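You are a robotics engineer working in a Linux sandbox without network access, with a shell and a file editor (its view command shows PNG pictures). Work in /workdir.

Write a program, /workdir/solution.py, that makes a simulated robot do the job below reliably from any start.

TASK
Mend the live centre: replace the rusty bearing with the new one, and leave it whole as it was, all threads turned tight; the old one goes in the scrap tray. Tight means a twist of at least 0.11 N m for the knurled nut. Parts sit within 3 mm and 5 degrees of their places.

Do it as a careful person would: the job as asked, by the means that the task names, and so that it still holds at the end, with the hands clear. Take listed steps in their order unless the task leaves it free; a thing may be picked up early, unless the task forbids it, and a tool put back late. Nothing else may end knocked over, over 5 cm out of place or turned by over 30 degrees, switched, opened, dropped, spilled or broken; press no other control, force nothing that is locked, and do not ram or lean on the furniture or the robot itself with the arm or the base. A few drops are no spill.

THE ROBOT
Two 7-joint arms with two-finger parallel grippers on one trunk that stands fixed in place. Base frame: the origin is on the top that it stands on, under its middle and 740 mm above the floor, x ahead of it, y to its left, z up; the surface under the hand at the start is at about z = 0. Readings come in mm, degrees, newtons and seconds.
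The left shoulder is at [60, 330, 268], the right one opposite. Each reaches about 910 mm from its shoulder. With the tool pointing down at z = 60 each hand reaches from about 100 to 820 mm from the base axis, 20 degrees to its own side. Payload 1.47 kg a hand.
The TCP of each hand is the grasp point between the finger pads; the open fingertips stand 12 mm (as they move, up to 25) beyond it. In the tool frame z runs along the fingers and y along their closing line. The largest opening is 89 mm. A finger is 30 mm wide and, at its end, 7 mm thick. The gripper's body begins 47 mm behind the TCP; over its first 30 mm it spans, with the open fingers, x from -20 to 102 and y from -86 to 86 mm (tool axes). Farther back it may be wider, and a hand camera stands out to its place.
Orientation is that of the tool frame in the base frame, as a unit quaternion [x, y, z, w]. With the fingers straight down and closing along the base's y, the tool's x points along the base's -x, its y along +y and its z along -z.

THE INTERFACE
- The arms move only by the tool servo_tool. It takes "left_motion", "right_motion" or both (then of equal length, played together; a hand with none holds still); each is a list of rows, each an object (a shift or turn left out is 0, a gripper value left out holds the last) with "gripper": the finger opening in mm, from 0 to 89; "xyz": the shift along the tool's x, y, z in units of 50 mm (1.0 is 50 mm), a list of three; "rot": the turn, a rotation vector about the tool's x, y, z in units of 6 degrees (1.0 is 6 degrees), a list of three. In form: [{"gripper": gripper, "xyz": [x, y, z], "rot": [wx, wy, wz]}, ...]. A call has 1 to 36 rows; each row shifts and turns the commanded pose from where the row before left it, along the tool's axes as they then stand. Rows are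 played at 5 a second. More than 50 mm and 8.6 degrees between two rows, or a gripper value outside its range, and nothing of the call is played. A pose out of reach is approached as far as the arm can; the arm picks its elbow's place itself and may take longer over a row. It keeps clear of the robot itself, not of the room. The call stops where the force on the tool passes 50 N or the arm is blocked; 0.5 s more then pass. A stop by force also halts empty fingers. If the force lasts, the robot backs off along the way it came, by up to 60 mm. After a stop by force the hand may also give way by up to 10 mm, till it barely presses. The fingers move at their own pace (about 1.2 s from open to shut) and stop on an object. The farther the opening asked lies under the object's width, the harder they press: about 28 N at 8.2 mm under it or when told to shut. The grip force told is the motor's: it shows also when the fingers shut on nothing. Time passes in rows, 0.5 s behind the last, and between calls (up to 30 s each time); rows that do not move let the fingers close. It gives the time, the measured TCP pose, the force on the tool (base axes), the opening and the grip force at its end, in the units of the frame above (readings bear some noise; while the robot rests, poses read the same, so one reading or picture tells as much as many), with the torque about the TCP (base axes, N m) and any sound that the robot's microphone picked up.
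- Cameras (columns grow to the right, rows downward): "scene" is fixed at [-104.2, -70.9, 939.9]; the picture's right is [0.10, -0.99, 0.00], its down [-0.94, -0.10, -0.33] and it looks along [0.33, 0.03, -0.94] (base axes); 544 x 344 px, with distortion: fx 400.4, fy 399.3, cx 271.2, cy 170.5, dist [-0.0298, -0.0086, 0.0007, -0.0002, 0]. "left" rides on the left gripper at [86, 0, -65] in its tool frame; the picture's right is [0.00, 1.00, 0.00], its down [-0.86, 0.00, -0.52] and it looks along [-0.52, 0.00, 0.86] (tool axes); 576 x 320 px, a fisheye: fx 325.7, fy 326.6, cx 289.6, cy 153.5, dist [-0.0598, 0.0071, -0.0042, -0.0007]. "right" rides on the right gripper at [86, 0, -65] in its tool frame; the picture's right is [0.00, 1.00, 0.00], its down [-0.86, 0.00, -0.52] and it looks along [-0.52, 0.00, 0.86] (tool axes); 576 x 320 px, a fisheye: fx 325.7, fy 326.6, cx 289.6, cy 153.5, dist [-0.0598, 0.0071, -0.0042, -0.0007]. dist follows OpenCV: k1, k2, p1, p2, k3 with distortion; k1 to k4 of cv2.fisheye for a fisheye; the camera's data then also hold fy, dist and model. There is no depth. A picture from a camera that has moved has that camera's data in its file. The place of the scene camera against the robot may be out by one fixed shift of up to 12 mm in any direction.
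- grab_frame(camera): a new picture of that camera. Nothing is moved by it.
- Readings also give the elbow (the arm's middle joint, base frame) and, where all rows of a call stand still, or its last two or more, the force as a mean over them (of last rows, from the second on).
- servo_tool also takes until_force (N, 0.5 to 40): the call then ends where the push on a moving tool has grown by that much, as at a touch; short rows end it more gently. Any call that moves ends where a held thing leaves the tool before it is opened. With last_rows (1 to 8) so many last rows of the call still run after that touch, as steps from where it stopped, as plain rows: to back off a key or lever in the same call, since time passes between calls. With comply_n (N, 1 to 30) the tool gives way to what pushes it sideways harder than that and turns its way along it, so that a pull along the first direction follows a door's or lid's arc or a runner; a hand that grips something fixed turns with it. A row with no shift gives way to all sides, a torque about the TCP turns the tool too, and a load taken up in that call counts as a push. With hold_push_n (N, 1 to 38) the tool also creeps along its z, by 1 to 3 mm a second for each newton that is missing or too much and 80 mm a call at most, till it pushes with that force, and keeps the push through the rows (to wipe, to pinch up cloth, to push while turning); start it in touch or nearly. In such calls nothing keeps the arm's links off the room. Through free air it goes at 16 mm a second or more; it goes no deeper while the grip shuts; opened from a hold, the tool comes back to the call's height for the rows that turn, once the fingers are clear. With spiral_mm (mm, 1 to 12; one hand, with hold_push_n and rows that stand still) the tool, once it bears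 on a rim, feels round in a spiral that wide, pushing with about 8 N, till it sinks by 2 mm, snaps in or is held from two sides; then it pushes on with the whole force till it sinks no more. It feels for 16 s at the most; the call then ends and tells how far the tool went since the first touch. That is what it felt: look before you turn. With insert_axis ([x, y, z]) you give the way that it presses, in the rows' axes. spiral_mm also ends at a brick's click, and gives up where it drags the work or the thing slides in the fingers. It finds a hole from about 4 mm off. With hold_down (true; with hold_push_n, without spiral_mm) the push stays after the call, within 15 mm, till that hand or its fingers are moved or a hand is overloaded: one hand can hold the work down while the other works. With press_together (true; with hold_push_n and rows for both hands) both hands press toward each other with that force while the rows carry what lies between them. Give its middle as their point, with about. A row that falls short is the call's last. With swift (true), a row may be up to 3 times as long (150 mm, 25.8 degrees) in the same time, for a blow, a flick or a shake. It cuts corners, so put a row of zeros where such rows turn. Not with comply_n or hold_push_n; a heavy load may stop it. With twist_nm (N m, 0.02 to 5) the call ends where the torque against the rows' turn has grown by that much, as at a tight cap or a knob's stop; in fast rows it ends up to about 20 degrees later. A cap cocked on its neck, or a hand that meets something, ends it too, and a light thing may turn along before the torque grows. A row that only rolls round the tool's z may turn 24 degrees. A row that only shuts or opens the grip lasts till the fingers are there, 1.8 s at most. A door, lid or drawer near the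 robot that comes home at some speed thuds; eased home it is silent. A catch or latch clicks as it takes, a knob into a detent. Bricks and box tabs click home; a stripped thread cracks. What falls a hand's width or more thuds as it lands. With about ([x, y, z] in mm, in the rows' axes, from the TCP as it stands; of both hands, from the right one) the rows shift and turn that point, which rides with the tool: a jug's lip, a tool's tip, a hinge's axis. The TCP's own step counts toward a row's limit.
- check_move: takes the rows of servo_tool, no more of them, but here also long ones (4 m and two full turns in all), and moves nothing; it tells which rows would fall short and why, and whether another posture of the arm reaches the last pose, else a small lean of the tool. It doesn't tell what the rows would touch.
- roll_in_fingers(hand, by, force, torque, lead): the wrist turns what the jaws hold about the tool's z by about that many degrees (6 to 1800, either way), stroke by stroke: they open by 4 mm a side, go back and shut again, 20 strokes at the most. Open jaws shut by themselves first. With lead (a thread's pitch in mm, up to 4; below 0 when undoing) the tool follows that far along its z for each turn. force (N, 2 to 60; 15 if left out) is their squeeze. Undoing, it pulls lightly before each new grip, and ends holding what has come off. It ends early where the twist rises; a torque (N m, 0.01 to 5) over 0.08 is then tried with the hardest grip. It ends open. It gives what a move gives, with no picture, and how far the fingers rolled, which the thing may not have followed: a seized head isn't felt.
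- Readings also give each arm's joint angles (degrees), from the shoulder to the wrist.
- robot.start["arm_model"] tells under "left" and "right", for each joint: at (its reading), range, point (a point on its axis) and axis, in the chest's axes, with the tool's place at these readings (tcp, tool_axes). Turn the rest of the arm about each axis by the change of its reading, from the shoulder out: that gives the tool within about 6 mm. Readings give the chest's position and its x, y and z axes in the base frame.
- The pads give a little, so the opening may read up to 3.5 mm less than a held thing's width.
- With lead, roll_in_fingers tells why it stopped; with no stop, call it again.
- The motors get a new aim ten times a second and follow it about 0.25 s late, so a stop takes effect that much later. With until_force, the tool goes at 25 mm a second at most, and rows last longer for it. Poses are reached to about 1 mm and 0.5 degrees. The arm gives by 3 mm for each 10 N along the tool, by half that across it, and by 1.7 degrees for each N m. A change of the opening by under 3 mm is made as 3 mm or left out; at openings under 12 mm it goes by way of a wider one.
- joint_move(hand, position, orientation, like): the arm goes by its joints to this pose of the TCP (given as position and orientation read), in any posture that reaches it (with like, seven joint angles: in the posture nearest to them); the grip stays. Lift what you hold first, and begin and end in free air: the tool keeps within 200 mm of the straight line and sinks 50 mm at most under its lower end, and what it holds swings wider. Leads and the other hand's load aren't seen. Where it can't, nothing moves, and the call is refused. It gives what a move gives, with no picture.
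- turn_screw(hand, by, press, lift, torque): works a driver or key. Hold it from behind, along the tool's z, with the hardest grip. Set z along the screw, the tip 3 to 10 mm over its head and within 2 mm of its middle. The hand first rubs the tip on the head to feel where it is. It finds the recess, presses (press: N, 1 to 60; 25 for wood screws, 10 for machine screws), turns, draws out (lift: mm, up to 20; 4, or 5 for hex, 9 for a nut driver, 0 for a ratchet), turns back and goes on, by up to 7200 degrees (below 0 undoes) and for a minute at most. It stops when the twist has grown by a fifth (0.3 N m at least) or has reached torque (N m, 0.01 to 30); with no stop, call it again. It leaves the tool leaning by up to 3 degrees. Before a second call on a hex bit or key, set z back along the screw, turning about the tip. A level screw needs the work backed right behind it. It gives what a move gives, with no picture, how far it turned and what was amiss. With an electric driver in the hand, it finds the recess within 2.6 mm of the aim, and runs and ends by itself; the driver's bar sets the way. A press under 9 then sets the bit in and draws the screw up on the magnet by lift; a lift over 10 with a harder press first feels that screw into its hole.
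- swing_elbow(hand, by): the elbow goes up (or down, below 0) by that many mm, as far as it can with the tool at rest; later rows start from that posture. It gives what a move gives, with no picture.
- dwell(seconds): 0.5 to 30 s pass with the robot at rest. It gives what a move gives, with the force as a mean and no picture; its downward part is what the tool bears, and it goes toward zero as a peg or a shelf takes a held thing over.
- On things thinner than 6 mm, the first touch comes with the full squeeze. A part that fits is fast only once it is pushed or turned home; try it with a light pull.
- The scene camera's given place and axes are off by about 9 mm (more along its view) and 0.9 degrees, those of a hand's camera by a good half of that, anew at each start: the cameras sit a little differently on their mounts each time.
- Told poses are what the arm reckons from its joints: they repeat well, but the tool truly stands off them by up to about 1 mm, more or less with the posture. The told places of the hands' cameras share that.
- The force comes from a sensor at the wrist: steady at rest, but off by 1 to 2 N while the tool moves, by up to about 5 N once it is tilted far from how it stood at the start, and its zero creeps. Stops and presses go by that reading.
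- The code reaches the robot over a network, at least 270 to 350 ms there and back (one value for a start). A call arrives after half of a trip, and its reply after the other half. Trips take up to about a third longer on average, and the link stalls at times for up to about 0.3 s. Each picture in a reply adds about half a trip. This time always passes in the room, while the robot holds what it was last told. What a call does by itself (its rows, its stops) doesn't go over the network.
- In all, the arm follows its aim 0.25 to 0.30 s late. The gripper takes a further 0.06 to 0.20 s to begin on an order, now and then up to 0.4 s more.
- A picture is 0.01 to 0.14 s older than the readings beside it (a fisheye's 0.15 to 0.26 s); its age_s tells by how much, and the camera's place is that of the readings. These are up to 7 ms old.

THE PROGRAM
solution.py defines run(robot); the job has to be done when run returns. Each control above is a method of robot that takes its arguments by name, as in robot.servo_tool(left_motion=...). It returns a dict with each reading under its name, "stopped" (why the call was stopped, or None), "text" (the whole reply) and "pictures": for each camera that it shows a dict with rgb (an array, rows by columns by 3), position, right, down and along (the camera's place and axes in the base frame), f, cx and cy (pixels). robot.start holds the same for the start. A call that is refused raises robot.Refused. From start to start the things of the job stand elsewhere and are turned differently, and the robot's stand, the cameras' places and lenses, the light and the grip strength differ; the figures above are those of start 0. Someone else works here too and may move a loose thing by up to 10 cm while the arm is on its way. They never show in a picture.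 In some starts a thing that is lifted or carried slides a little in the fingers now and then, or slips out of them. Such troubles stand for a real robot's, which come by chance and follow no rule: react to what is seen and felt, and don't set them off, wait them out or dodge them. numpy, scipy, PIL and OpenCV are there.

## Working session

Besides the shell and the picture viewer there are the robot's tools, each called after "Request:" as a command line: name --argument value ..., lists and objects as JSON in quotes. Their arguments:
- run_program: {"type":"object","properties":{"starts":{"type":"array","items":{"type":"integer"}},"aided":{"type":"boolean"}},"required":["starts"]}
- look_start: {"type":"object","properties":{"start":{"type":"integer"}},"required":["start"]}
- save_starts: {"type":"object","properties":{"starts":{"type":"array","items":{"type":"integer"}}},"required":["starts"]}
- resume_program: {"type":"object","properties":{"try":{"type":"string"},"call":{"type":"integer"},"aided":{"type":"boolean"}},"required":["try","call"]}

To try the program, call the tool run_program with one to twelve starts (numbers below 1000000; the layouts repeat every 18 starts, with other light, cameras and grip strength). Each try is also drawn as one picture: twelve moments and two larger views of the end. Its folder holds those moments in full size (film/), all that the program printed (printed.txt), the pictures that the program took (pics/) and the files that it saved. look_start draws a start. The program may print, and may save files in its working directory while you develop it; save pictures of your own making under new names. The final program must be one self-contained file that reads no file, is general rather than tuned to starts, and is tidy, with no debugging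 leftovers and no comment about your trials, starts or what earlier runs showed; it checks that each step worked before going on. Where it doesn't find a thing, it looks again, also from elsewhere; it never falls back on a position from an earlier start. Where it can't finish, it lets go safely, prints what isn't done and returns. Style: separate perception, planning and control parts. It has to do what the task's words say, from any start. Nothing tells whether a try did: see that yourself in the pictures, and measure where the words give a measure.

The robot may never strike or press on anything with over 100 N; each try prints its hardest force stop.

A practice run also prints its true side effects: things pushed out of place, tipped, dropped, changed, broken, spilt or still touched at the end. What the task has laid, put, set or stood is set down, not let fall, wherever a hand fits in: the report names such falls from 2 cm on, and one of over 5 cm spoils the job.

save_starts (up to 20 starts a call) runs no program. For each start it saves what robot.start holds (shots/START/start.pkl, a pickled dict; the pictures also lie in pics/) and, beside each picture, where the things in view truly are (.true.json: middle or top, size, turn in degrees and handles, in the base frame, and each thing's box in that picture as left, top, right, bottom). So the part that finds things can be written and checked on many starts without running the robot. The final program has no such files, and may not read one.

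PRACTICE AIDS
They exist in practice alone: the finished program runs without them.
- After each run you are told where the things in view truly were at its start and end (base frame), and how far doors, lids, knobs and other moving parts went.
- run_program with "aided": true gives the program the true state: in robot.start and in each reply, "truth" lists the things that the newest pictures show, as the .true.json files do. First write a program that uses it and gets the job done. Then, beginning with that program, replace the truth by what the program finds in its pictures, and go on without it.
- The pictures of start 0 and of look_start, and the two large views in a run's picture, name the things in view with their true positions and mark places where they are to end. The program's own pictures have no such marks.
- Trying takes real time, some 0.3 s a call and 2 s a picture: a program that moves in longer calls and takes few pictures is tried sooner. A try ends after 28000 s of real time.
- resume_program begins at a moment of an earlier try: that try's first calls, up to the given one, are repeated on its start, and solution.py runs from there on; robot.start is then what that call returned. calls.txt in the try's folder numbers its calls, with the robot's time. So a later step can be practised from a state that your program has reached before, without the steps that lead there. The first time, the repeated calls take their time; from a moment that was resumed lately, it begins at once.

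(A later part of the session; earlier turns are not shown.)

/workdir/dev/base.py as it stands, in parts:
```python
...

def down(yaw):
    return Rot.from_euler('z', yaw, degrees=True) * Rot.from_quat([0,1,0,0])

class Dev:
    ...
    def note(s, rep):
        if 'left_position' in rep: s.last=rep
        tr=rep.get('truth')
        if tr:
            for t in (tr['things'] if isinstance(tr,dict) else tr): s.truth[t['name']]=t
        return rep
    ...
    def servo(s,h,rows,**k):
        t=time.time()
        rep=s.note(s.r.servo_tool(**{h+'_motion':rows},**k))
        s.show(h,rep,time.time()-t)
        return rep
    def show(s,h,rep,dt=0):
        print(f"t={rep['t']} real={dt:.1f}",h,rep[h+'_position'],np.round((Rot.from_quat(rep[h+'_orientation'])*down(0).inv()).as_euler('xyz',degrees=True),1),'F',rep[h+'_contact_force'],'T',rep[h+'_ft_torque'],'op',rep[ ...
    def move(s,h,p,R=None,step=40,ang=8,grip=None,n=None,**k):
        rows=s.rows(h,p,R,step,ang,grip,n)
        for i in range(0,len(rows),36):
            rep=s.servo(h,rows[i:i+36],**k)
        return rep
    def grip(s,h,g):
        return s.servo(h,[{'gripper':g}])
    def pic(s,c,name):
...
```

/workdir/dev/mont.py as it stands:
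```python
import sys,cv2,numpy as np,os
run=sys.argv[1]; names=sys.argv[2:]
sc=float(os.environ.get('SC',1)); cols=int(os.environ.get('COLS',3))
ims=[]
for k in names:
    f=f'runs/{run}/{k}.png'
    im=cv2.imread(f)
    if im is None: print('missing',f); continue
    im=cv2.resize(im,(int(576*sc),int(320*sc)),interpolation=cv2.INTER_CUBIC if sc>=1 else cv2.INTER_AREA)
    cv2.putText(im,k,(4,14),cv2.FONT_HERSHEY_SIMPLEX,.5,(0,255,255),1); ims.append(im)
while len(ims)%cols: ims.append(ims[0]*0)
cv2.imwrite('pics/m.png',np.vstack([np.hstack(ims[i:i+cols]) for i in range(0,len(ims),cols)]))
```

View /workdir/pics/m.png

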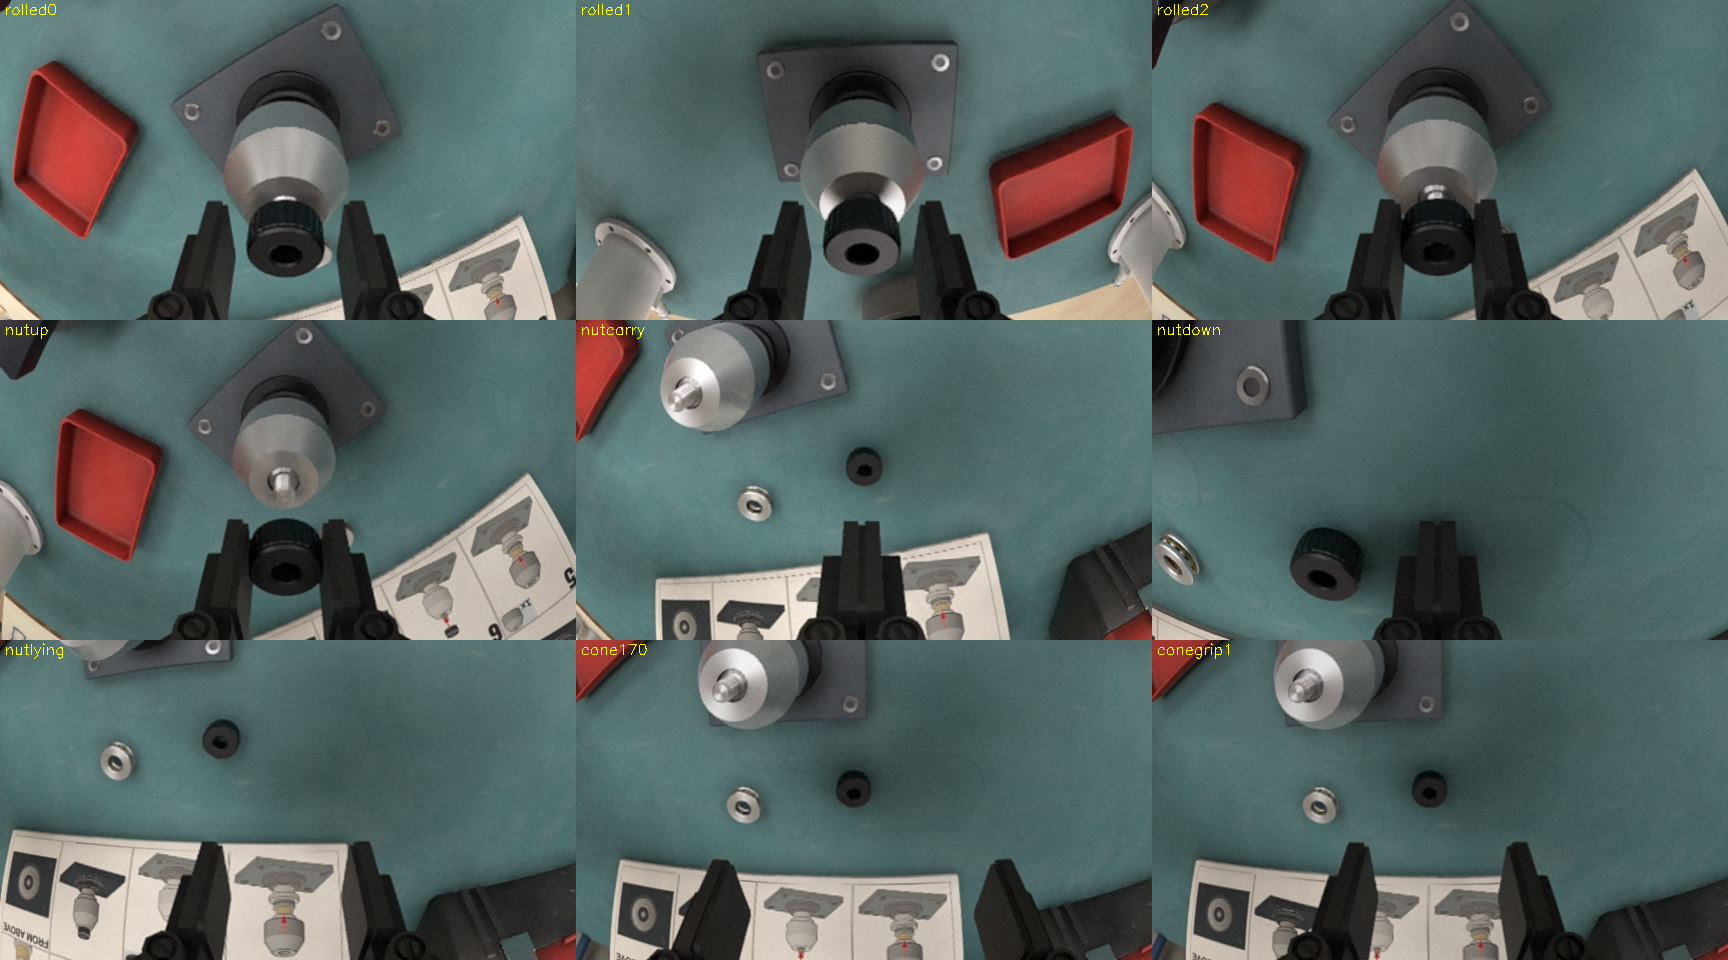

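```bash
cd /workdir; cat > dev/kin.py <<'EOF'
class Kin:
    def __init__(s, start, h):
        m=start['arm_model'][h]
        s.q0=np.array(m['at']); s.rng=np.array(m['range'])
        c=np.array(start['chest position']); A=np.array(start['chest axes']).T
        s.pt=np.array(m['point'])@A.T+c; s.ax=np.array(m['axis'])@A.T; s.ax/=np.linalg.norm(s.ax,axis=1)[:,None]
        s.tcp=A@np.array(m['tcp'])+c; s.R0=Rot.from_matrix(A@np.array(m['tool_axes']).T).as_matrix()
    def fk(s,q):
        R=np.eye(3); t=np.zeros(3); P=[];Ax=[]
        for i in range(7):
            P.append(R@s.pt[i]+t); Ax.append(R@s.ax[i])
            r=cv2.Rodrigues(s.ax[i]*math.radians(q[i]-s.q0[i]))[0]
            t=t+R@(s.pt[i]-r@s.pt[i]); R=R@r
        return R@s.tcp+t,R@s.R0,np.array(P),np.array(Ax)
    def ik(s,p,R,q,free=(0,1,3,4,5,6)):
        q=np.array(q,float); free=list(free)
        for it in range(100):
            pp,RR,P,Ax=s.fk(q)
            e=np.r_[p-pp,300*Rot.from_matrix(R@RR.T).as_rotvec()]
            if np.linalg.norm(e)<.1: return q
            J=np.vstack([np.cross(Ax,pp-P).T,300*Ax.T])[:,free]
            dq=np.degrees(np.linalg.solve(J.T@J+100*np.eye(len(free)),J.T@e))
            q[free]+=dq*min(1,15/abs(dq).max())
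        return None
EOF
cat > dev/k1.py <<'EOF'
exec(open('dev/base.py').read()); exec(open('dev/kin.py').read())
st=pickle.load(open('shots/0/start.pkl','rb'))
for h,sg in (('left',1),('right',-1)):
  K=Kin(st,h)
  print(h,np.round(K.fk([0,0,0,90,0,90,0])[0]),np.round(K.fk([0,0,0,90,0,90,0])[1],2),np.round(K.fk([0,0,0,90,0,90,0])[2]))
  for z in (27,140,330):
    for r in (150,180,200,230,260,300,400,500,600,660,700,720):
        q=K.ik(np.array([60+r,330*sg,z]),down(180).as_matrix(),[0,0,0,120,0,60,0])
        if h=='left': print(z,r,None if q is None else np.round(q), None if q is None else np.round(K.fk(q)[2][3]))
EOF
python3 dev/k1.py
```

```text
left [531. 330. 392.] [[ 1.  0.  0.]
 [ 0. -1.  0.]
 [ 0. -0. -1.]] [[ 60. 330. 268.]
 [ 60. 330. 268.]
 [ 60. 330. 561.]
 [113. 330. 561.]
 [455. 330. 638.]
 [455. 330. 638.]
 [531. 330. 541.]]
27 150 [  0. -56.   0. 194.  -0.  42.   0.] [-153.  330.  475.]
27 180 [  0. -36.   0. 187.  -0.  29.   0.] [-70. 330. 536.]
27 200 [  0. -28.   0. 183.   0.  25.   0.] [-31. 330. 551.]
27 230 [  0. -19.   0. 177.   0.  22.   0.] [ 13. 330. 562.]
27 260 [  0. -12.   0. 171.   0.  21.  -0.] [ 48. 330. 565.]
27 300 [  0.  -5.   0. 164.   0.  21.  -0.] [ 87. 330. 564.]
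27 400 [  0.  10.   0. 144.   0.  26.  -0.] [163. 330. 547.]
27 500 [  0.  24.   0. 122.   0.  34.  -0.] [228. 330. 514.]
27 600 [ 0. 39.  0. 95.  0. 45. -0.] [287. 330. 461.]
27 660 [ 0. 51.  0. 75.  0. 54. -0.] [321. 330. 411.]
27 700 [ 0. 62.  0. 55.  0. 63. -0.] [343. 330. 359.]
27 720 [ 0. 72.  0. 37.  0. 71. -0.] [355. 330. 310.]
140 150 [  0. -79.   0. 180.  -0.  79.   0.] [-217.  330.  377.]
140 180 [  0. -65.   0. 176.  -0.  69.   0.] [-183.  330.  440.]
140 200 [  0. -57.   0. 174.  -0.  63.   0.] [-157.  330.  472.]
140 230 [  0. -46.   0. 169.  -0.  57.   0.] [-115.  330.  508.]
140 260 [  0. -37.   0. 165.  -0.  53.   0.] [-75. 330. 533.]
140 300 [  0. -27.   0. 158.   0.  49.   0.] [-25. 330. 553.]
140 400 [  0.  -6.   0. 139.   0.  47.  -0.] [ 81. 330. 565.]
140 500 [  0.  12.   0. 118.   0.  51.  -0.] [170. 330. 544.]
140 600 [ 0. 30.  0. 91.  0. 59. -0.] [250. 330. 497.]
140 660 [ 0. 43.  0. 70.  0. 67. -0.] [298. 330. 447.]
140 700 [ 0. 56.  0. 47.  0. 77. -0.] [333. 330. 387.]
140 720 None None
330 150 [  0. -66.   0. 145.  -0. 101.   0.] [-187.  330.  434.]
330 180 [  0. -60.   0. 143.  -0.  97.   0.] [-167.  330.  460.]
330 200 [  0. -56.   0. 142.  -0.  94.   0.] [-152.  330.  476.]
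330 230 [  0. -49.   0. 139.   0.  90.   0.] [-128.  330.  498.]
330 260 [  0. -43.   0. 136.   0.  87.   0.] [-102.  330.  518.]
330 300 [  0. -35.   0. 131.   0.  84.   0.] [-65. 330. 538.]
330 400 [  0. -15.   0. 116.   0.  79.   0.] [ 33. 330. 564.]
330 500 [ 0.  4.  0. 95.  0. 81.  0.] [133. 330. 556.]
330 600 [ 0. 27.  0. 64.  0. 89.  0.] [240. 330. 505.]
330 660 None None
330 700 None None
330 720 None None
right [ 531. -330.  392.] [[ 1.  0.  0.]
 [ 0. -1. -0.]
 [ 0.  0. -1.]] [[  60. -330.  268.]
 [  60. -330.  268.]
 [  60. -330.  561.]
 [ 113. -330.  561.]
 [ 455. -330.  638.]
 [ 455. -330.  638.]
 [ 531. -330.  541.]]
```

```bash
cd /workdir; cat > dev/util.py <<'EOF'
def ext(op): return 12+math.sqrt(55**2-(35.465-(89-op)/2)**2)-42.04
def short(rep): return ' | '.join(l for l in rep['text'].split('\n') if not l.startswith(('right_','chest','left_elbow')))
def tr(d):
    print('   TRUE',{k:(v.get('centre'),v.get('size'),v.get('yaw'),v.get('tilt'),v.get('foot_top_z')) for k,v in d.truth.items() if k not in('leaflet','bearing box','centre scrap','scrap tray','tool box','tool box lid')})
EOF
cat > dev/e3.py <<'EOF'
def run(robot):
    d=Dev(robot)
    h='left'
    c=np.array([225,40.]); Y=120
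    K=Kin(robot.start,h)
    d.move('right',[300,-450,400],down(0))
    p=np.array([*c,250]); q=K.ik(p,down(Y).as_matrix(),[60,0,0,120,0,60,0])
    t=time.time(); rep=d.note(robot.joint_move(hand=h,position=p.tolist(),orientation=down(Y).as_quat().tolist(),like=q.tolist())); d.show(h,rep,time.time()-t); print(q)
    d.pic(h,'a250')
    d.move(h,[*c,160],down(Y),grip=40); d.pic(h,'a160')
    z=126
    d.move(h,[*c,z],down(Y),step=20)
    d.move(h,[*c,z],down(Y-96),ang=24)
    for k in range(18):
        d.grip(h,18)
        rows=[{'rot':[0,0,-4],'xyz':[0,0,-1.25*24/360/50]}]*8
        if k==0:
            for j in range(8): d.servo(h,[{'rot':[0,0,-.5]}])
            d.servo(h,rows[1:])
        else: d.servo(h,rows)
        z+=1.25*192/360
        if k>10:
            rep=d.move(h,[*c,z+6],step=2,until_force=5)
            if not rep['stopped']: break
        d.grip(h,35)
        d.move(h,[*c,z],down(Y),ang=24,n=5)  if False else None
        d.servo(h,[{'rot':[0,0,4]}]*8)
        d.move(h,[*c,z],down(Y-96))
    d.pic(h,'off'); tr(d)
EOF
cat dev/base.py dev/kin.py dev/util.py dev/e3.py > solution.py
```

```text
(no output)
```

Request:
run_program --starts '[18]' --aided true

```text
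start 18: the program ran to its end; ended at 137 s after 74 calls; force stops 0; side effects: centre nut is still touched; picture: runs/005_start18/film.png
truly, at the start (base frame, mm): new bearing middle [349.0, -7.0, 6.0], turned -149.0 degrees; steel cone middle [225.0, 40.0, 74.0], turned -90.0 degrees; knurled nut middle [225.0, 40.0, 107.0], turned -90.0 degrees; centre scrap top [155.0, -136.0, 4.0], turned -71.0 degrees; leaflet middle [534.0, -14.0, 133.0], turned -90.0 degrees; scrap tray middle [155.0, -136.0, 14.0], turned -71.0 degrees; bearing box middle [580.0, -290.0, 11.0], turned -104.0 degrees
truly, at the end (base frame, mm): new bearing middle [349.0, -7.0, 6.0], turned -149.0 degrees; steel cone middle [225.0, 40.0, 74.0], turned -90.0 degrees; knurled nut middle [224.0, 39.0, 120.0], turned 54.0 degrees; centre scrap top [155.0, -136.0, 4.0], turned -71.0 degrees; scrap tray middle [155.0, -136.0, 14.0], turned -71.0 degrees; leaflet middle [534.0, -14.0, 133.0], turned -90.0 degrees
p 27.2 24.1 q [68.8, -18.2, -8.3, 152.3, -4.0, 45.9, -92.1] stop None []
t=113.9 real=0.9 left [225.7, 40.5, 132.7] [-1.000e-01  3.000e-01 -1.436e+02] F [0.7, 3.6, 1.1] T [0.01, -0.13, -0.03] op 26.8 23.5 q [39.7, -19.3, 20.9, 152.1, 9.0, 46.5, 89.8] stop None []
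t=115.4 real=0.5 left [225.2, 39.6, 132.6] [-1.000e-01  3.000e-01 -1.435e+02] F [-0.3, 0.2, -0.1] T [-0.04, -0.04, 0.0] op 35.2 0.1 q [39.8, -19.2, 21.0, 152.0, 9.0, 46.5, 89.9] stop None []
t=117.8 real=0.5 left [225.5, 40.5, 132.4] [-0.  -0.1 24. ] F [-0.1, 0.1, -0.1] T [-0.03, 0.0, 0.0] op 35.2 0.2 q [68.7, -18.4, -8.5, 152.5, -3.9, 45.8, -92.6] stop None []
t=118.9 real=0.2 left [224.7, 39.2, 133.7] [-0.  -0.1 24.2] F [0.0, 0.2, -0.5] T [-0.05, 0.01, 0.0] op 35.2 0.0 q [68.6, -18.4, -8.2, 152.3, -3.8, 46.1, -92.3] stop None []
t=121.1 real=0.6 left [224.4, 39.8, 133.3] [ 0.2 -0.2 24.3] F [-0.3, 0.7, -0.3] T [-0.01, 0.01, 0.0] op 26.8 27.4 q [68.6, -18.4, -8.3, 152.3, -3.7, 46.2, -92.3] stop None []
t=123.7 real=1.1 left [225.8, 40.5, 134.1] [ 1.000e-01  2.000e-01 -1.434e+02] F [4.7, 4.3, 1.2] T [0.03, -0.06, -0.03] op 26.8 27.6 q [39.6, -19.7, 21.0, 152.2, 9.2, 46.6, 89.7] stop None []
t=125.4 real=0.4 left [225.8, 40.5, 134.0] [ 1.000e-01  3.000e-01 -1.431e+02] F [0.1, 0.2, 0.0] T [-0.03, 0.02, 0.0] op 35.2 0.0 q [39.6, -19.7, 21.0, 152.3, 9.2, 46.6, 90.1] stop None []
t=127.9 real=0.5 left [224.9, 39.4, 133.4] [ 0.2 -0.2 24. ] F [0.2, -0.1, -0.4] T [0.0, 0.02, 0.01] op 35.2 0.1 q [68.6, -18.3, -8.2, 152.2, -3.8, 46.2, -92.6] stop None []
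t=128.9 real=0.4 left [225.0, 39.2, 133.6] [ 0.2 -0.2 24.2] F [0.0, 0.2, -0.4] T [-0.04, 0.0, 0.01] op 35.2 0.1 q [68.5, -18.3, -8.2, 152.1, -3.7, 46.2, -92.3] stop None []
t=131.7 real=0.8 left [224.7, 40.1, 133.4] [ 0.1  0.3 24.4] F [0.4, -0.8, -0.3] T [0.04, 0.02, 0.03] op 26.8 27.5 q [68.6, -18.5, -8.4, 152.4, -3.3, 46.1, -92.7] stop None []
t=134.4 real=1.1 left [224.6, 39.6, 136.6] [   0.     0.  -143.6] F [1.7, 1.2, 0.4] T [-0.04, -0.04, 0.0] op 26.4 26.6 q [39.0, -20.1, 21.7, 152.0, 9.9, 47.2, 88.9] stop None []
t=136.5 real=0.7 left [224.8, 40.0, 137.6] [   0.     0.  -143.6] F [0.2, 0.1, -1.2] T [-0.01, 0.02, 0.0] op 26.4 26.7 q [39.0, -20.3, 21.6, 151.9, 10.0, 47.5, 88.9] stop None []
pic off 0.9
   TRUE {'new bearing': ([349.0, -7.0, 6.0], [32.0, 32.0, 12.0], -149.0, 0, [0.0, 12.0]), 'steel cone': ([225.0, 40.0, 74.0], [57.0, 57.0, 47.0], -90.0, 0, [51.0, 98.0]), 'knurled nut': ([224.0, 39.0, 120.0], [27.0, 27.0, 16.0], 54.0, 0, [112.0, 128.0])}
```

```bash
cd /workdir; sed -i 's/^def down/np.set_printoptions(suppress=True,linewidth=200)\ndef down/' dev/base.py; head -22 runs/005_start18/printed.txt | cut -c1-230; cat > dev/e4.py <<'EOF'
def put(d,h,xy,name,zlow,op,Y):
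    d.move(h,[*xy,175],down(Y)); d.pic(h,name+'_carry')
    d.move(h,[*xy,zlow+12],down(Y))
    d.move(h,[*xy,zlow-8],down(Y),step=2,until_force=3); d.pic(h,name+'_down'); tr(d)
    d.grip(h,op)
    d.move(h,[*xy,90],down(Y)); d.pic(h,name+'_90')
    d.move(h,[*xy,175],down(Y)); d.pic(h,name+'_175'); tr(d)
def run(robot):
    d=Dev(robot)
    h='left'
    c=np.array([225,40.]); Y=120
    d.move(h,[*c,175]); d.move(h,[*c,175],down(Y),ang=8)
    put(d,h,[330,100],'nut',26,45,Y+30)
    d.move(h,[*c,170],down(Y),grip=80); d.pic(h,'cone170')
    d.move(h,[*c,58+ext(57)],down(Y),step=25); d.pic(h,'conegrip0')
    d.grip(h,48); d.pic(h,'conegrip1')
    d.move(h,[*c,58+ext(57)+75],down(Y),step=8,until_force=15); d.pic(h,'coneup'); tr(d)
    put(d,h,[330,190],'cone',28,80,Y+30)
    d.move(h,[*c,170],down(Y),grip=60); d.pic(h,'stack170'); tr(d)
    d.move(h,[*c,140],down(Y),grip=60); d.pic(h,'stack140'); tr(d)
    R=down(180)*Rot.from_euler('y',-20,degrees=True)
    d.move(h,[c[0]+10,c[1],160],R,grip=89); d.pic(h,'stackside'); tr(d)
    d.move(h,[c[0]+70,c[1],130],R,grip=89); d.pic(h,'stackside2'); tr(d)
    d.move(h,[c[0]+10,c[1],160],R,grip=89)
EOF
cat dev/base.py dev/kin.py dev/util.py dev/e4.py > solution.py
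```

```text
t=2.5 real=0.5 right [300.0, -450.2, 399.8] [ 0.1 -0.   0.1] F [0.2, 0.1, -0.3] T [-0.02, 0.02, 0.0] op 88.8 0.0 q [51.5, -59.6, -34.6, 118.3, -32.0, 112.7, -161.3] stop None []
t=6.4 real=0.8 left [224.8, 40.4, 249.6] [ -0.2   0.  119.9] F [0.1, -0.1, -0.2] T [0.01, 0.03, 0.0] op 88.8 0.0 q [58.5, -27.7, 1.7, 139.5, 0.6, 68.1, -0.3] stop None []
[ 6.03292969e+01 -2.76201693e+01  0.00000000e+00  1.39406514e+02
 -4.26911600e-03  6.82032207e+01  3.30219937e-01]
pic a250 0.9
t=8.9 real=0.4 left [224.8, 39.7, 159.8] [2.000e-01 1.000e-01 1.199e+02] F [-0.2, 0.1, 0.0] T [-0.01, -0.04, 0.0] op 40.4 0.0 q [57.9, -21.6, 2.4, 150.2, 1.4, 51.3, -0.9] stop None []
pic a160 0.7
t=10.7 real=0.3 left [225.4, 40.7, 126.2] [ 1.000e-01 -2.000e-01  1.203e+02] F [-0.4, 0.3, -0.3] T [-0.04, -0.05, 0.01] op 40.4 0.0 q [57.5, -17.3, 2.8, 152.8, 1.3, 44.7, -0.6] stop None []
t=12.6 real=0.4 left [224.8, 39.7, 126.5] [-0.  -0.1 23.8] F [-0.1, -0.1, -0.3] T [0.01, -0.01, 0.0] op 40.4 0.0 q [72.1, -17.8, -11.8, 152.9, -5.3, 44.6, -91.6] stop None []
t=14.8 real=0.7 left [224.7, 40.0, 126.4] [ 0.1 -0.1 24. ] F [1.2, 2.9, 0.9] T [0.0, 0.01, -0.03] op 26.8 27.3 q [72.0, -17.7, -11.7, 152.9, -5.3, 44.7, -91.4] stop None []
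t=15.9 real=0.4 left [224.6, 40.0, 126.4] [ 0.2 -0.3 26.6] F [1.3, 3.2, 0.7] T [-0.05, -0.02, -0.2] op 26.8 27.6 q [71.6, -17.7, -11.2, 152.9, -5.2, 44.7, -88.9] stop None []
t=17.0 real=0.4 left [224.6, 39.9, 126.4] [ 0.1 -0.3 29.7] F [1.2, 3.4, 0.8] T [-0.03, -0.07, -0.21] op 26.8 26.9 q [71.1, -17.7, -10.7, 152.9, -5.1, 44.7, -85.9] stop None []
t=18.1 real=0.4 left [224.6, 39.9, 126.4] [ 0.1 -0.4 32.3] F [0.7, 3.9, 1.1] T [-0.08, -0.11, -0.14] op 26.8 27.5 q [70.6, -17.6, -10.2, 152.8, -4.9, 44.7, -83.3] stop None []
t=19.2 real=0.5 left [224.7, 39.8, 126.5] [ 0.  -0.3 35.7] F [1.2, 3.1, 0.6] T [0.02, -0.09, -0.16] op 26.8 27.3 q [70.0, -17.6, -9.6, 152.9, -4.6, 44.7, -80.0] stop None []
t=20.3 real=0.4 left [224.7, 39.8, 126.5] [-0.  -0.4 38.6] F [0.5, 0.7, 0.2] T [-0.04, 0.04, -0.12] op 26.8 28.2 q [69.5, -17.6, -9.1, 152.9, -4.4, 44.7, -77.3] stop None []
t=21.6 real=0.4 left [224.7, 39.8, 126.5] [-0.  -0.4 41.7] F [0.2, -0.1, 0.2] T [0.03, 0.0, -0.1] op 26.8 28.0 q [69.1, -17.6, -8.6, 152.8, -4.2, 44.7, -74.5] stop None []
t=22.6 real=0.3 left [224.7, 39.7, 126.5] [ 0.  -0.3 44.6] F [0.1, -0.4, 0.1] T [0.05, 0.01, -0.07] op 26.8 27.4 q [68.6, -17.5, -8.1, 152.8, -4.0, 44.7, -71.7] stop None []
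t=23.7 real=0.3 left [224.8, 39.7, 126.5] [-0.  -0.4 47.8] F [-0.1, -0.2, 0.2] T [0.02, 0.01, -0.06] op 26.8 27.2 q [68.1, -17.5, -7.6, 152.8, -3.7, 44.7, -68.7] stop None []
t=26.1 real=1.1 left [225.9, 40.7, 127.4] [  -0.3    0.3 -143.6] F [5.0, 3.8, 0.9] T [0.04, -0.07, -0.02] op 26.8 27.6 q [43.6, -18.2, 17.1, 152.6, 7.0, 45.2, 91.2] stop None []
t=28.0 real=0.5 left [225.9, 40.7, 127.4] [-1.000e-01  3.000e-01 -1.435e+02] F [0.1, 0.0, -0.3] T [-0.01, 0.02, 0.0] op 35.2 0.1 q [43.6, -18.2, 17.1, 152.7, 7.0, 45.1, 91.4] stop None []
t=30.6 real=0.6 left [224.8, 39.8, 127.0] [-0.2  0.  23.8] F [-0.1, 0.1, -0.2] T [-0.01, -0.01, 0.0] op 35.2 0.0 q [71.5, -18.0, -11.3, 153.0, -5.0, 44.5, -91.9] stop None []
t=31.7 real=0.4 left [224.4, 39.8, 126.9] [ 0.2 -0.4 24. ] F [0.0, 0.2, 0.0] T [-0.03, 0.01, 0.01] op 35.2 0.0 q [71.4, -17.7, -11.0, 152.8, -5.3, 44.9, -91.2] stop None []
```

Request:
resume_program --try "005_start18" --call 73 --aided true

```text
start 18: the program ran to its end; ended at 191 s after 39 calls; force stops 0; side effects: none; picture: runs/006_start18/film.png
truly, at the start (base frame, mm): new bearing middle [349.0, -7.0, 6.0], turned -149.0 degrees; steel cone middle [225.0, 40.0, 74.0], turned -90.0 degrees; knurled nut middle [225.0, 40.0, 107.0], turned -90.0 degrees; centre scrap top [155.0, -136.0, 4.0], turned -71.0 degrees; leaflet middle [534.0, -14.0, 133.0], turned -90.0 degrees; scrap tray middle [155.0, -136.0, 14.0], turned -71.0 degrees; bearing box middle [580.0, -290.0, 11.0], turned -104.0 degrees
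truly, at the end (base frame, mm): new bearing middle [349.0, -7.0, 6.0], turned -149.0 degrees; brass sleeve middle [225.0, 40.0, 69.0], turned -90.0 degrees; sealed bearing middle [225.0, 40.0, 82.0], turned -90.0 degrees; steel cone middle [331.0, 189.0, 24.0], turned -60.0 degrees; knurled nut middle [329.0, 100.0, 8.0], turned -13.0 degrees; rusty bearing middle [225.0, 40.0, 56.0], turned -90.0 degrees; centre scrap top [155.0, -136.0, 4.0], turned -71.0 degrees; scrap tray middle [155.0, -136.0, 14.0], turned -71.0 degrees; leaflet middle [534.0, -14.0, 133.0], turned -90.0 degrees
truly, parts that move: tool box lid turns from 0 (shut) to 105 (open) degrees: -0 at the start, -0 to -0 on the way, -0 at the end
225.0, 40.0, 82.0], [35.0, 35.0, 11.0], -90.0, 0, [76.0, 87.0]), 'rusty bearing': ([225.0, 40.0, 56.0], [32.0, 32.0, 12.0], -90.0, 0, [50.0, 62.0]), 'brass sleeve': ([225.0, 40.0, 69.0], [24.0, 24.0, 14.0], -90.0, 0, [62.0, 76.0])}
t=183.8 real=0.3 left [225.0, 39.5, 140.0] [ -0.1  -0.2 120.3] F [0.1, 0.1, 0.0] T [-0.02, 0.02, 0.01] op 60.4 0.1 q [50.8, -19.2, 9.7, 151.6, 4.2, 47.6, -2.6] stop None []
pic stack140 0.5
   TRUE {'new bearing': ([349.0, -7.0, 6.0], [32.0, 32.0, 12.0], -149.0, 0, [0.0, 12.0]), 'steel cone': ([331.0, 189.0, 24.0], [57.0, 57.0, 47.0], -60.0, 0, [0.0, 47.0]), 'knurled nut': ([329.0, 100.0, 8.0], [27.0, 27.0, 16.0], -13.0, 0, [0.0, 16.0]), 'sealed bearing': ([225.0, 40.0, 82.0], [35.0, 35.0, 11.0], -90.0, 0, [76.0, 87.0]), 'rusty bearing': ([225.0, 40.0, 56.0], [32.0, 32.0, 12.0], -90.0, 0, [50.0, 62.0]), 'brass sleeve': ([225.0, 40.0, 69.0], [24.0, 24.0, 14.0], -90.0, 0, [62.0, 76.0])}
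t=186.8 real=0.5 left [234.3, 39.8, 159.6] [ -0.2 -20.  179.8] F [-0.4, 0.0, -0.3] T [-0.01, -0.04, 0.01] op 88.8 0.1 q [41.6, -10.0, 7.9, 138.6, 17.8, 66.0, 39.5] stop None []
pic stackside 0.6
   TRUE {'new bearing': ([349.0, -7.0, 6.0], [32.0, 32.0, 12.0], -149.0, 0, [0.0, 12.0]), 'steel cone': ([331.0, 189.0, 24.0], [57.0, 57.0, 47.0], -60.0, 0, [0.0, 47.0]), 'knurled nut': ([329.0, 100.0, 8.0], [27.0, 27.0, 16.0], -13.0, 0, [0.0, 16.0]), 'sealed bearing': ([225.0, 40.0, 82.0], [35.0, 35.0, 11.0], -90.0, 0, [76.0, 87.0]), 'rusty bearing': ([225.0, 40.0, 56.0], [32.0, 32.0, 12.0], -90.0, 0, [50.0, 62.0]), 'brass sleeve': ([225.0, 40.0, 69.0], [24.0, 24.0, 14.0], -90.0, 0, [62.0, 76.0])}
t=188.8 real=0.3 left [295.5, 40.0, 130.4] [  -0.1  -20.  -180. ] F [0.1, -0.1, -0.3] T [-0.01, 0.02, 0.01] op 88.8 0.1 q [38.2, 0.7, 5.2, 132.2, 15.2, 62.8, 34.6] stop None []
pic stackside2 0.5
   TRUE {'new bearing': ([349.0, -7.0, 6.0], [32.0, 32.0, 12.0], -149.0, 0, [0.0, 12.0]), 'steel cone': ([331.0, 189.0, 24.0], [57.0, 57.0, 47.0], -60.0, 0, [0.0, 47.0]), 'knurled nut': ([329.0, 100.0, 8.0], [27.0, 27.0, 16.0], -13.0, 0, [0.0, 16.0]), 'sealed bearing': ([225.0, 40.0, 82.0], [35.0, 35.0, 11.0], -90.0, 0, [76.0, 87.0]), 'rusty bearing': ([225.0, 40.0, 56.0], [32.0, 32.0, 12.0], -90.0, 0, [50.0, 62.0]), 'brass sleeve': ([225.0, 40.0, 69.0], [24.0, 24.0, 14.0], -90.0, 0, [62.0, 76.0])}
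t=190.7 real=0.3 left [234.0, 40.7, 159.2] [  0.4 -19.9 179.8] F [-0.2, 0.1, -0.3] T [-0.02, 0.0, 0.01] op 88.8 0.0 q [40.9, -10.6, 8.4, 139.3, 18.3, 65.4, 39.0] stop None []
```

```bash
cd /workdir; grep "^t=" runs/006_start18/printed.txt | cut -c1-150; python3 dev/mont.py 006_start18 nut_carry nut_down nut_90 cone170 conegrip1 coneup cone_down cone_175 stack170 stack140 stackside stackside2
```

```text
t=137.6 real=0.4 left [225.3, 39.8, 176.2] [   0.1   -0.  -143.6] F [0.3, 0.0, -0.4] T [-0.02, 0.05, 0.0] op 26.4 26.5 q [39.0, -24.6, 20.5, 148.3, 10
t=141.1 real=1.3 left [225.3, 40.2, 174.4] [ -0.1   0.1 119.9] F [-0.1, 0.2, -0.8] T [-0.03, -0.01, 0.01] op 26.4 27.0 q [54.1, -23.1, 6.1, 148.7, 2.8
t=142.8 real=0.6 left [330.6, 100.2, 174.9] [  0.1  -0.3 150. ] F [0.2, 0.0, -0.3] T [-0.02, 0.02, 0.0] op 26.4 26.8 q [42.8, -18.2, -2.4, 144.6, -0.8
t=145.0 real=0.7 left [330.0, 99.7, 37.8] [ -0.2   0.2 150.3] F [-0.2, 0.0, -0.9] T [-0.01, -0.02, 0.0] op 26.4 26.6 q [42.0, 1.5, -1.5, 152.8, -0.5, 
t=147.4 real=1.0 left [329.8, 100.0, 25.9] [ -0.2   0.2 149.7] F [0.4, -0.1, 0.0] T [-0.02, 0.02, 0.01] op 26.4 26.4 q [41.9, 3.8, -1.3, 153.0, -0.4, 
t=149.6 real=0.4 left [329.7, 100.0, 25.8] [ -0.2   0.2 149.7] F [-0.1, 0.1, -0.1] T [-0.02, -0.01, 0.01] op 44.8 0.0 q [41.9, 3.8, -1.3, 153.0, -0.4,
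t=150.9 real=0.3 left [330.0, 100.2, 89.7] [  0.1   0.  150.3] F [-0.3, 0.4, -0.1] T [-0.07, -0.04, 0.01] op 44.8 0.0 q [41.3, -7.8, -1.0, 151.2, -0.1
t=152.9 real=0.3 left [330.6, 99.7, 175.8] [  0.1   0.  149.8] F [-0.1, 0.3, -0.3] T [-0.04, 0.0, 0.01] op 44.8 0.0 q [40.8, -18.4, -0.4, 144.6, 0.0, 
t=155.2 real=0.4 left [224.7, 40.3, 169.6] [  0.1  -0.2 119.7] F [0.7, 0.3, -0.4] T [-0.05, 0.1, 0.0] op 79.6 0.1 q [52.9, -22.6, 7.2, 149.0, 3.5, 53.
t=157.4 real=0.4 left [225.2, 40.4, 79.5] [  0.1  -0.1 119.9] F [0.1, 0.0, -0.2] T [-0.01, 0.02, 0.02] op 79.6 0.0 q [51.9, -10.1, 8.8, 155.7, 2.8, 34
t=159.7 real=0.8 left [225.1, 40.5, 80.0] [  0.    0.  119.9] F [0.2, 0.2, 0.3] T [0.0, 0.01, 0.02] op 56.4 24.1 q [51.9, -10.3, 8.8, 155.8, 2.8, 34.4
t=164.0 real=2.0 left [225.2, 40.7, 154.0] [ -0.1   0.1 120.4] F [-0.1, 0.5, -5.5] T [-0.07, -0.01, 0.01] op 56.4 23.5 q [54.3, -21.1, 5.9, 150.8, 2.8
t=167.2 real=0.8 left [331.0, 187.9, 174.8] [  0.2  -0.2 149.7] F [-0.3, 0.3, -5.2] T [-0.06, -0.03, 0.0] op 56.4 23.8 q [34.9, -29.3, -7.1, 153.1, -3
t=169.4 real=0.6 left [329.8, 190.9, 39.7] [ -0.4   0.1 150. ] F [0.1, 0.2, -5.7] T [-0.02, 0.04, 0.01] op 56.4 23.7 q [34.6, -7.5, -7.8, 162.8, -3.3,
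t=171.8 real=0.7 left [330.1, 190.1, 29.1] [  0.1   0.1 150.1] F [0.0, 0.3, -5.3] T [-0.04, 0.0, 0.01] op 56.4 23.8 q [35.0, -4.9, -8.1, 162.9, -1.5, 
t=174.9 real=0.6 left [330.3, 190.0, 29.3] [  0.1   0.1 150.1] F [0.0, 0.1, -0.2] T [-0.02, 0.0, 0.01] op 80.4 0.0 q [35.0, -4.9, -8.1, 162.8, -1.5, 2
t=176.3 real=0.4 left [329.9, 191.2, 90.0] [  0.2   0.3 150.1] F [0.3, 0.0, -0.5] T [0.01, 0.04, 0.01] op 80.4 0.1 q [33.7, -18.5, -7.2, 161.2, -3.5, 
t=178.3 real=0.3 left [330.0, 188.7, 174.3] [ -0.2  -0.2 149.7] F [-0.3, -0.3, -0.3] T [0.01, -0.03, 0.0] op 80.4 0.1 q [33.3, -29.4, -5.4, 153.4, -3.
t=181.5 real=0.5 left [226.7, 40.3, 171.1] [  0.3   0.2 120.2] F [0.3, 0.3, -0.3] T [-0.05, 0.04, 0.01] op 60.4 0.1 q [51.0, -22.7, 8.6, 148.9, 4.5, 5
t=183.8 real=0.3 left [225.0, 39.5, 140.0] [ -0.1  -0.2 120.3] F [0.1, 0.1, 0.0] T [-0.02, 0.02, 0.01] op 60.4 0.1 q [50.8, -19.2, 9.7, 151.6, 4.2, 47
t=186.8 real=0.5 left [234.3, 39.8, 159.6] [ -0.2 -20.  179.8] F [-0.4, 0.0, -0.3] T [-0.01, -0.04, 0.01] op 88.8 0.1 q [41.6, -10.0, 7.9, 138.6, 17.8
t=188.8 real=0.3 left [295.5, 40.0, 130.4] [  -0.1  -20.  -180. ] F [0.1, -0.1, -0.3] T [-0.01, 0.02, 0.01] op 88.8 0.1 q [38.2, 0.7, 5.2, 132.2, 15.2
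t=190.7 real=0.3 left [234.0, 40.7, 159.2] [  0.4 -19.9 179.8] F [-0.2, 0.1, -0.3] T [-0.02, 0.0, 0.01] op 88.8 0.0 q [40.9, -10.6, 8.4, 139.3, 18.3, 
```

View /workdir/pics/m.png

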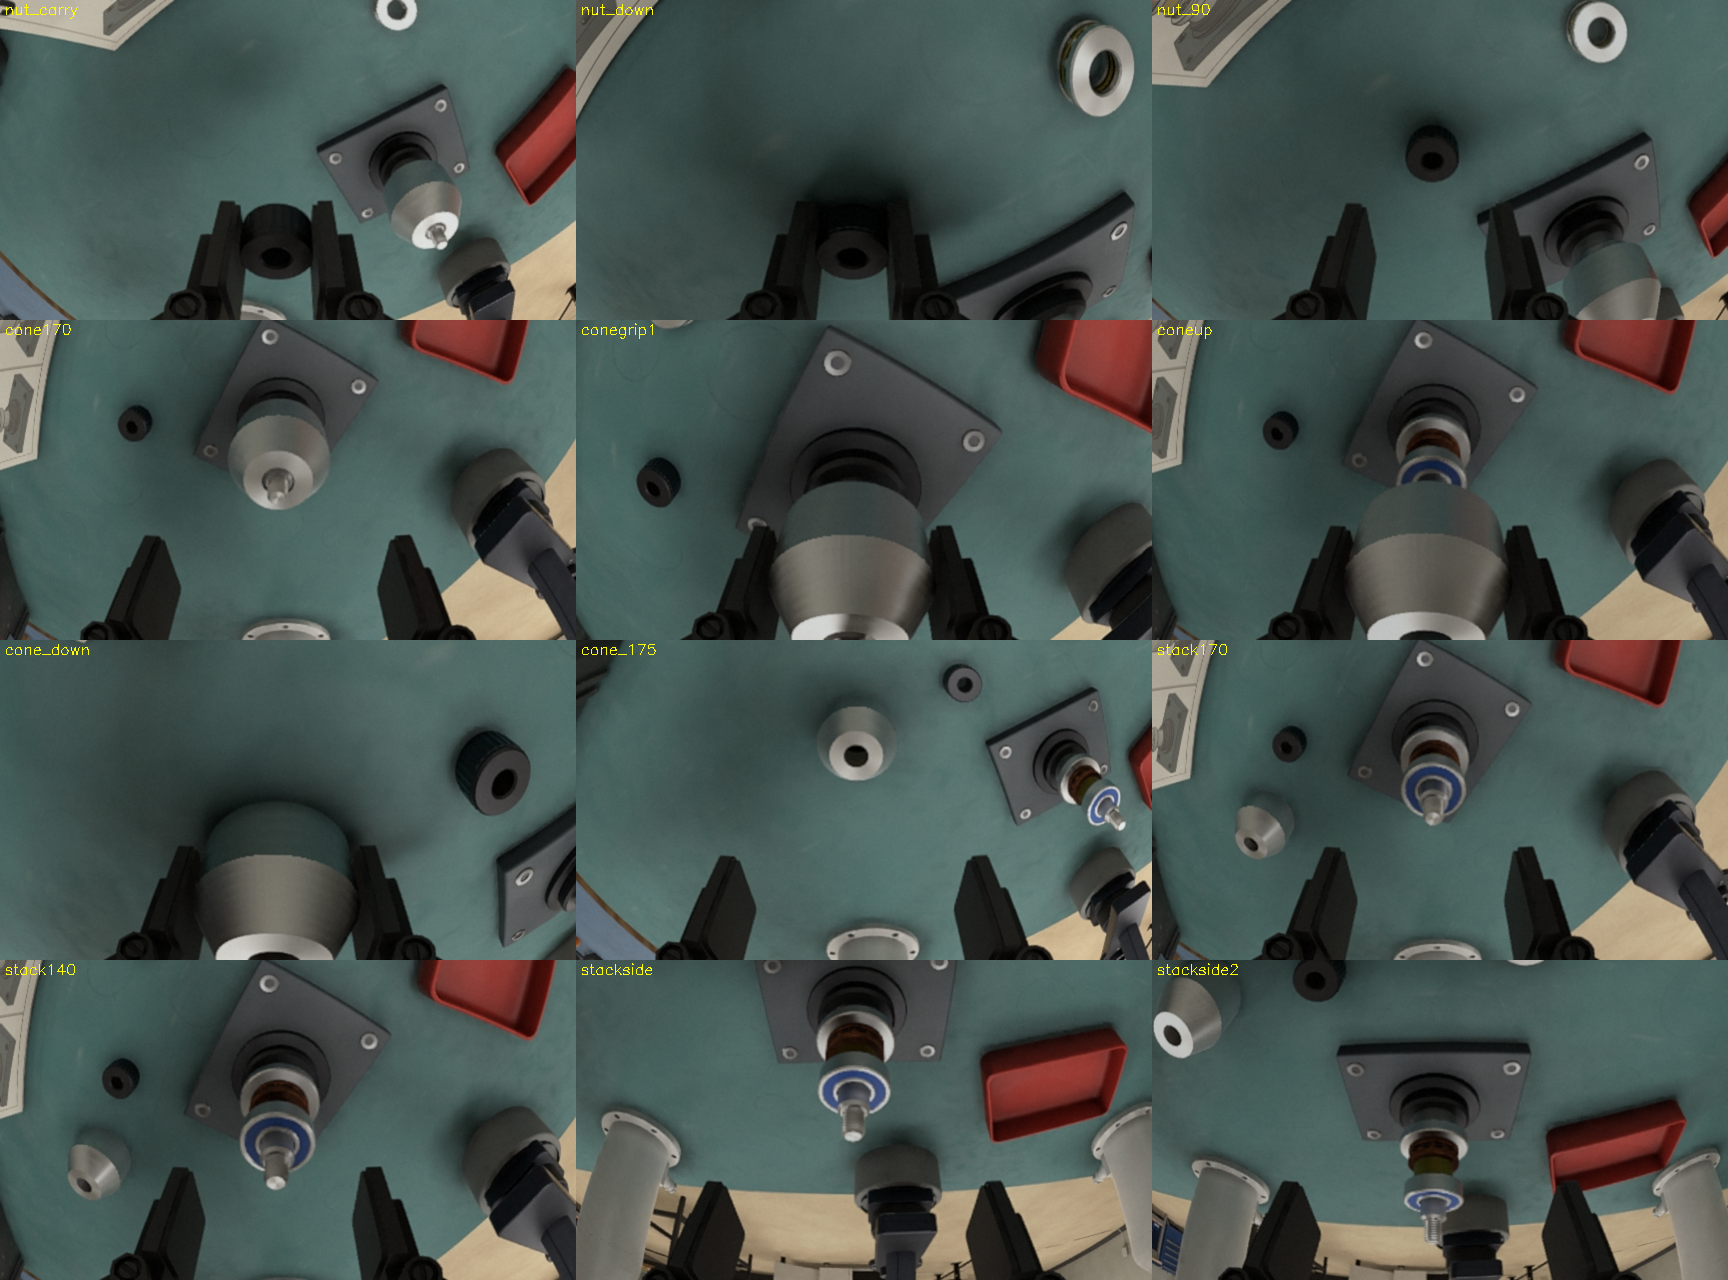

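```bash
cd /workdir; cat > dev/e5.py <<'EOF'
def put(d,h,xy,name,zlow,op,Y):
    d.move(h,[*xy,150],down(Y)); d.pic(h,name+'_carry')
    d.move(h,[*xy,zlow+8],down(Y))
    d.move(h,[*xy,zlow-8],down(Y),step=2,until_force=3); d.pic(h,name+'_down'); tr(d)
    d.grip(h,op)
    d.move(h,[*xy,60],down(Y)); d.pic(h,name+'_60')
    d.move(h,[*xy,150],down(Y)); d.pic(h,name+'_150'); tr(d)
def run(robot):
    d=Dev(robot)
    h='left'
    c=np.array([225,40.]); Y=120
    for name,dia,z0,xy in (('sealed',35,76,[260,160]),('sleeve',24,62,[400,130]),('rusty',32,50,[400,60])):
        d.move(h,[*c,160],down(Y),grip=55)
        d.move(h,[*c,z0+2+ext(dia)],down(Y),step=20); d.pic(h,name+'grip0')
        d.grip(h,dia-9); d.pic(h,name+'grip1')
        d.move(h,[*c,150],down(Y),step=8,until_force=15); d.pic(h,name+'up'); tr(d)
        put(d,h,xy,name,26,dia+16,Y+30)
    d.move(h,[*c,160],down(Y),grip=89); d.pic(h,'bare160')
    d.move(h,[*c,120],down(Y),grip=89); d.pic(h,'bare120')
    d.move(h,[*c,160],down(Y),grip=89)
    R=down(180)*Rot.from_euler('y',-25,degrees=True)
    d.move(h,[c[0]+30,c[1],150],R,grip=89)
    d.move(h,[c[0]+30,c[1],90],R,grip=89); d.pic(h,'bareside'); tr(d)
    d.move(h,[c[0]+30,c[1],160],R,grip=89)
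    for name,xy in (('new',[349,-7]),('nut',[329,100]),('cone',[331,189]),('sealed',[260,160]),('sleeve',[400,130]),('rusty',[400,60])):
        d.move(h,[xy[0]-50,xy[1],160],down(180))
        d.move(h,[xy[0]-50,xy[1],(130 if name in('new','nut') else 80)],down(180)); d.pic(h,name+'_top')
        d.move(h,[xy[0]-50,xy[1],160],down(180))
    d.move(h,[*c,160],down(Y),grip=89)
EOF
cat dev/base.py dev/kin.py dev/util.py dev/e5.py > solution.py; tail -2 runs/006_start18/calls.txt
```

```text
111 189.2 s grab_frame
112 190.7 s servo_tool
```

Request:
resume_program --try "006_start18" --call 112 --aided true

```text
start 18: the program ran to its end; ended at 303 s after 85 calls; force stops 0; side effects: none; picture: runs/007_start18/film.png
truly, at the start (base frame, mm): new bearing middle [349.0, -7.0, 6.0], turned -149.0 degrees; steel cone middle [225.0, 40.0, 74.0], turned -90.0 degrees; knurled nut middle [225.0, 40.0, 107.0], turned -90.0 degrees; centre scrap top [155.0, -136.0, 4.0], turned -71.0 degrees; leaflet middle [534.0, -14.0, 133.0], turned -90.0 degrees; scrap tray middle [155.0, -136.0, 14.0], turned -71.0 degrees; bearing box middle [580.0, -290.0, 11.0], turned -104.0 degrees
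truly, at the end (base frame, mm): new bearing middle [349.0, -7.0, 6.0], turned -149.0 degrees; brass sleeve middle [400.0, 129.0, 7.0], turned -60.0 degrees; sealed bearing middle [261.0, 159.0, 6.0], turned -60.0 degrees; steel cone middle [330.0, 190.0, 24.0], turned -60.0 degrees; knurled nut middle [329.0, 100.0, 8.0], turned -14.0 degrees; rusty bearing middle [225.0, 40.0, 56.0], turned -88.0 degrees; centre scrap top [155.0, -136.0, 4.0], turned -71.0 degrees; scrap tray middle [155.0, -136.0, 14.0], turned -71.0 degrees; leaflet middle [535.0, -14.0, 133.0], turned -90.0 degrees
truly, parts that move: tool box lid turns from 0 (shut) to 105 (open) degrees: -0 at the start, -0 to -0 on the way, -0 at the end
.1    0.5 -179.8] F [-0.2, 0.5, -0.3] T [-0.08, -0.02, 0.0] op 88.4 0.1 q [35.2, -26.2, 11.2, 153.3, 5.9, 52.1, 41.9] stop None []
t=282.9 real=0.3 left [281.2, 189.0, 159.8] [  -0.    -0.1 -179.9] F [-0.2, 0.1, -0.5] T [-0.01, -0.03, 0.01] op 88.4 0.1 q [29.8, -38.8, 2.6, 162.0, 2.1, 56.9, 30.9] stop None []
t=284.3 real=0.3 left [281.3, 188.3, 80.3] [ -0.2  -0.1 179.7] F [0.3, 0.1, 0.1] T [-0.02, 0.04, 0.02] op 88.4 0.0 q [29.6, -25.8, 3.7, 168.9, 2.5, 37.1, 30.5] stop None []
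pic cone_top 0.6
t=286.1 real=0.3 left [281.2, 189.2, 159.9] [   0.2    0.5 -179.9] F [0.0, 0.2, -0.5] T [-0.04, 0.01, 0.01] op 88.4 0.0 q [30.5, -39.4, 2.1, 162.4, 1.5, 56.4, 31.4] stop None []
t=287.4 real=0.3 left [209.8, 160.7, 159.7] [  -0.3    0.1 -179.9] F [0.2, 0.5, -0.3] T [-0.09, 0.03, 0.01] op 88.4 0.1 q [38.3, -50.1, 10.6, 167.2, 8.8, 62.8, 41.2] stop None []
t=288.7 real=0.3 left [209.6, 159.5, 81.1] [  0.1  -0.7 180. ] F [0.1, 0.6, -0.5] T [-0.09, 0.01, 0.02] op 88.4 0.0 q [39.0, -36.8, 12.6, 174.9, 12.1, 42.2, 40.0] stop None []
pic sealed_top 0.6
t=290.5 real=0.4 left [209.3, 160.1, 159.7] [  0.3   0.3 179.9] F [0.1, 0.1, -0.3] T [-0.01, 0.02, 0.01] op 88.4 0.0 q [38.0, -50.8, 11.0, 167.6, 9.5, 62.6, 40.5] stop None []
t=292.4 real=0.4 left [350.3, 129.7, 159.0] [ -0.5  -0.2 179.9] F [-0.1, 0.3, -0.6] T [-0.04, -0.01, 0.02] op 88.4 0.2 q [28.0, -17.1, 6.6, 146.3, 2.1, 51.1, 32.9] stop None []
t=293.7 real=0.3 left [349.4, 129.6, 80.2] [  0.1  -0.1 179.9] F [0.1, 0.4, -0.7] T [-0.06, 0.04, 0.02] op 88.4 0.0 q [27.5, -6.7, 7.3, 152.1, 1.8, 34.7, 33.1] stop None []
pic sleeve_top 0.6
t=295.5 real=0.3 left [350.1, 130.6, 160.1] [  0.3   0.2 179.9] F [0.3, 0.1, -0.4] T [-0.02, 0.03, 0.02] op 88.4 0.0 q [27.4, -17.9, 6.9, 147.0, 3.0, 50.5, 32.0] stop None []
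t=296.8 real=0.4 left [350.2, 59.7, 159.6] [  -0.3    0.1 -179.8] F [-0.2, 0.3, -0.6] T [-0.07, -0.01, 0.01] op 88.4 0.0 q [29.9, -8.8, 13.0, 138.3, 2.1, 50.5, 41.6] stop None []
t=298.1 real=0.3 left [350.8, 59.1, 80.2] [   0.2   -0.2 -179.9] F [0.2, 0.4, -0.6] T [-0.06, 0.03, 0.02] op 88.4 0.0 q [29.3, 1.2, 13.5, 143.1, -0.1, 35.8, 43.1] stop None []
pic rusty_top 0.6
t=299.9 real=0.3 left [349.7, 60.6, 159.8] [   0.2    0.2 -179.8] F [0.5, 0.5, -0.1] T [-0.05, 0.06, 0.02] op 88.4 0.1 q [29.2, -9.3, 13.5, 138.8, 2.8, 50.1, 40.9] stop None []
t=302.4 real=0.5 left [224.8, 40.6, 159.8] [ -0.1  -0.6 119.5] F [-0.3, 0.3, -0.5] T [-0.04, -0.04, 0.02] op 88.4 0.1 q [48.4, -21.6, 11.8, 149.6, 5.3, 52.2, -4.3] stop None []
```

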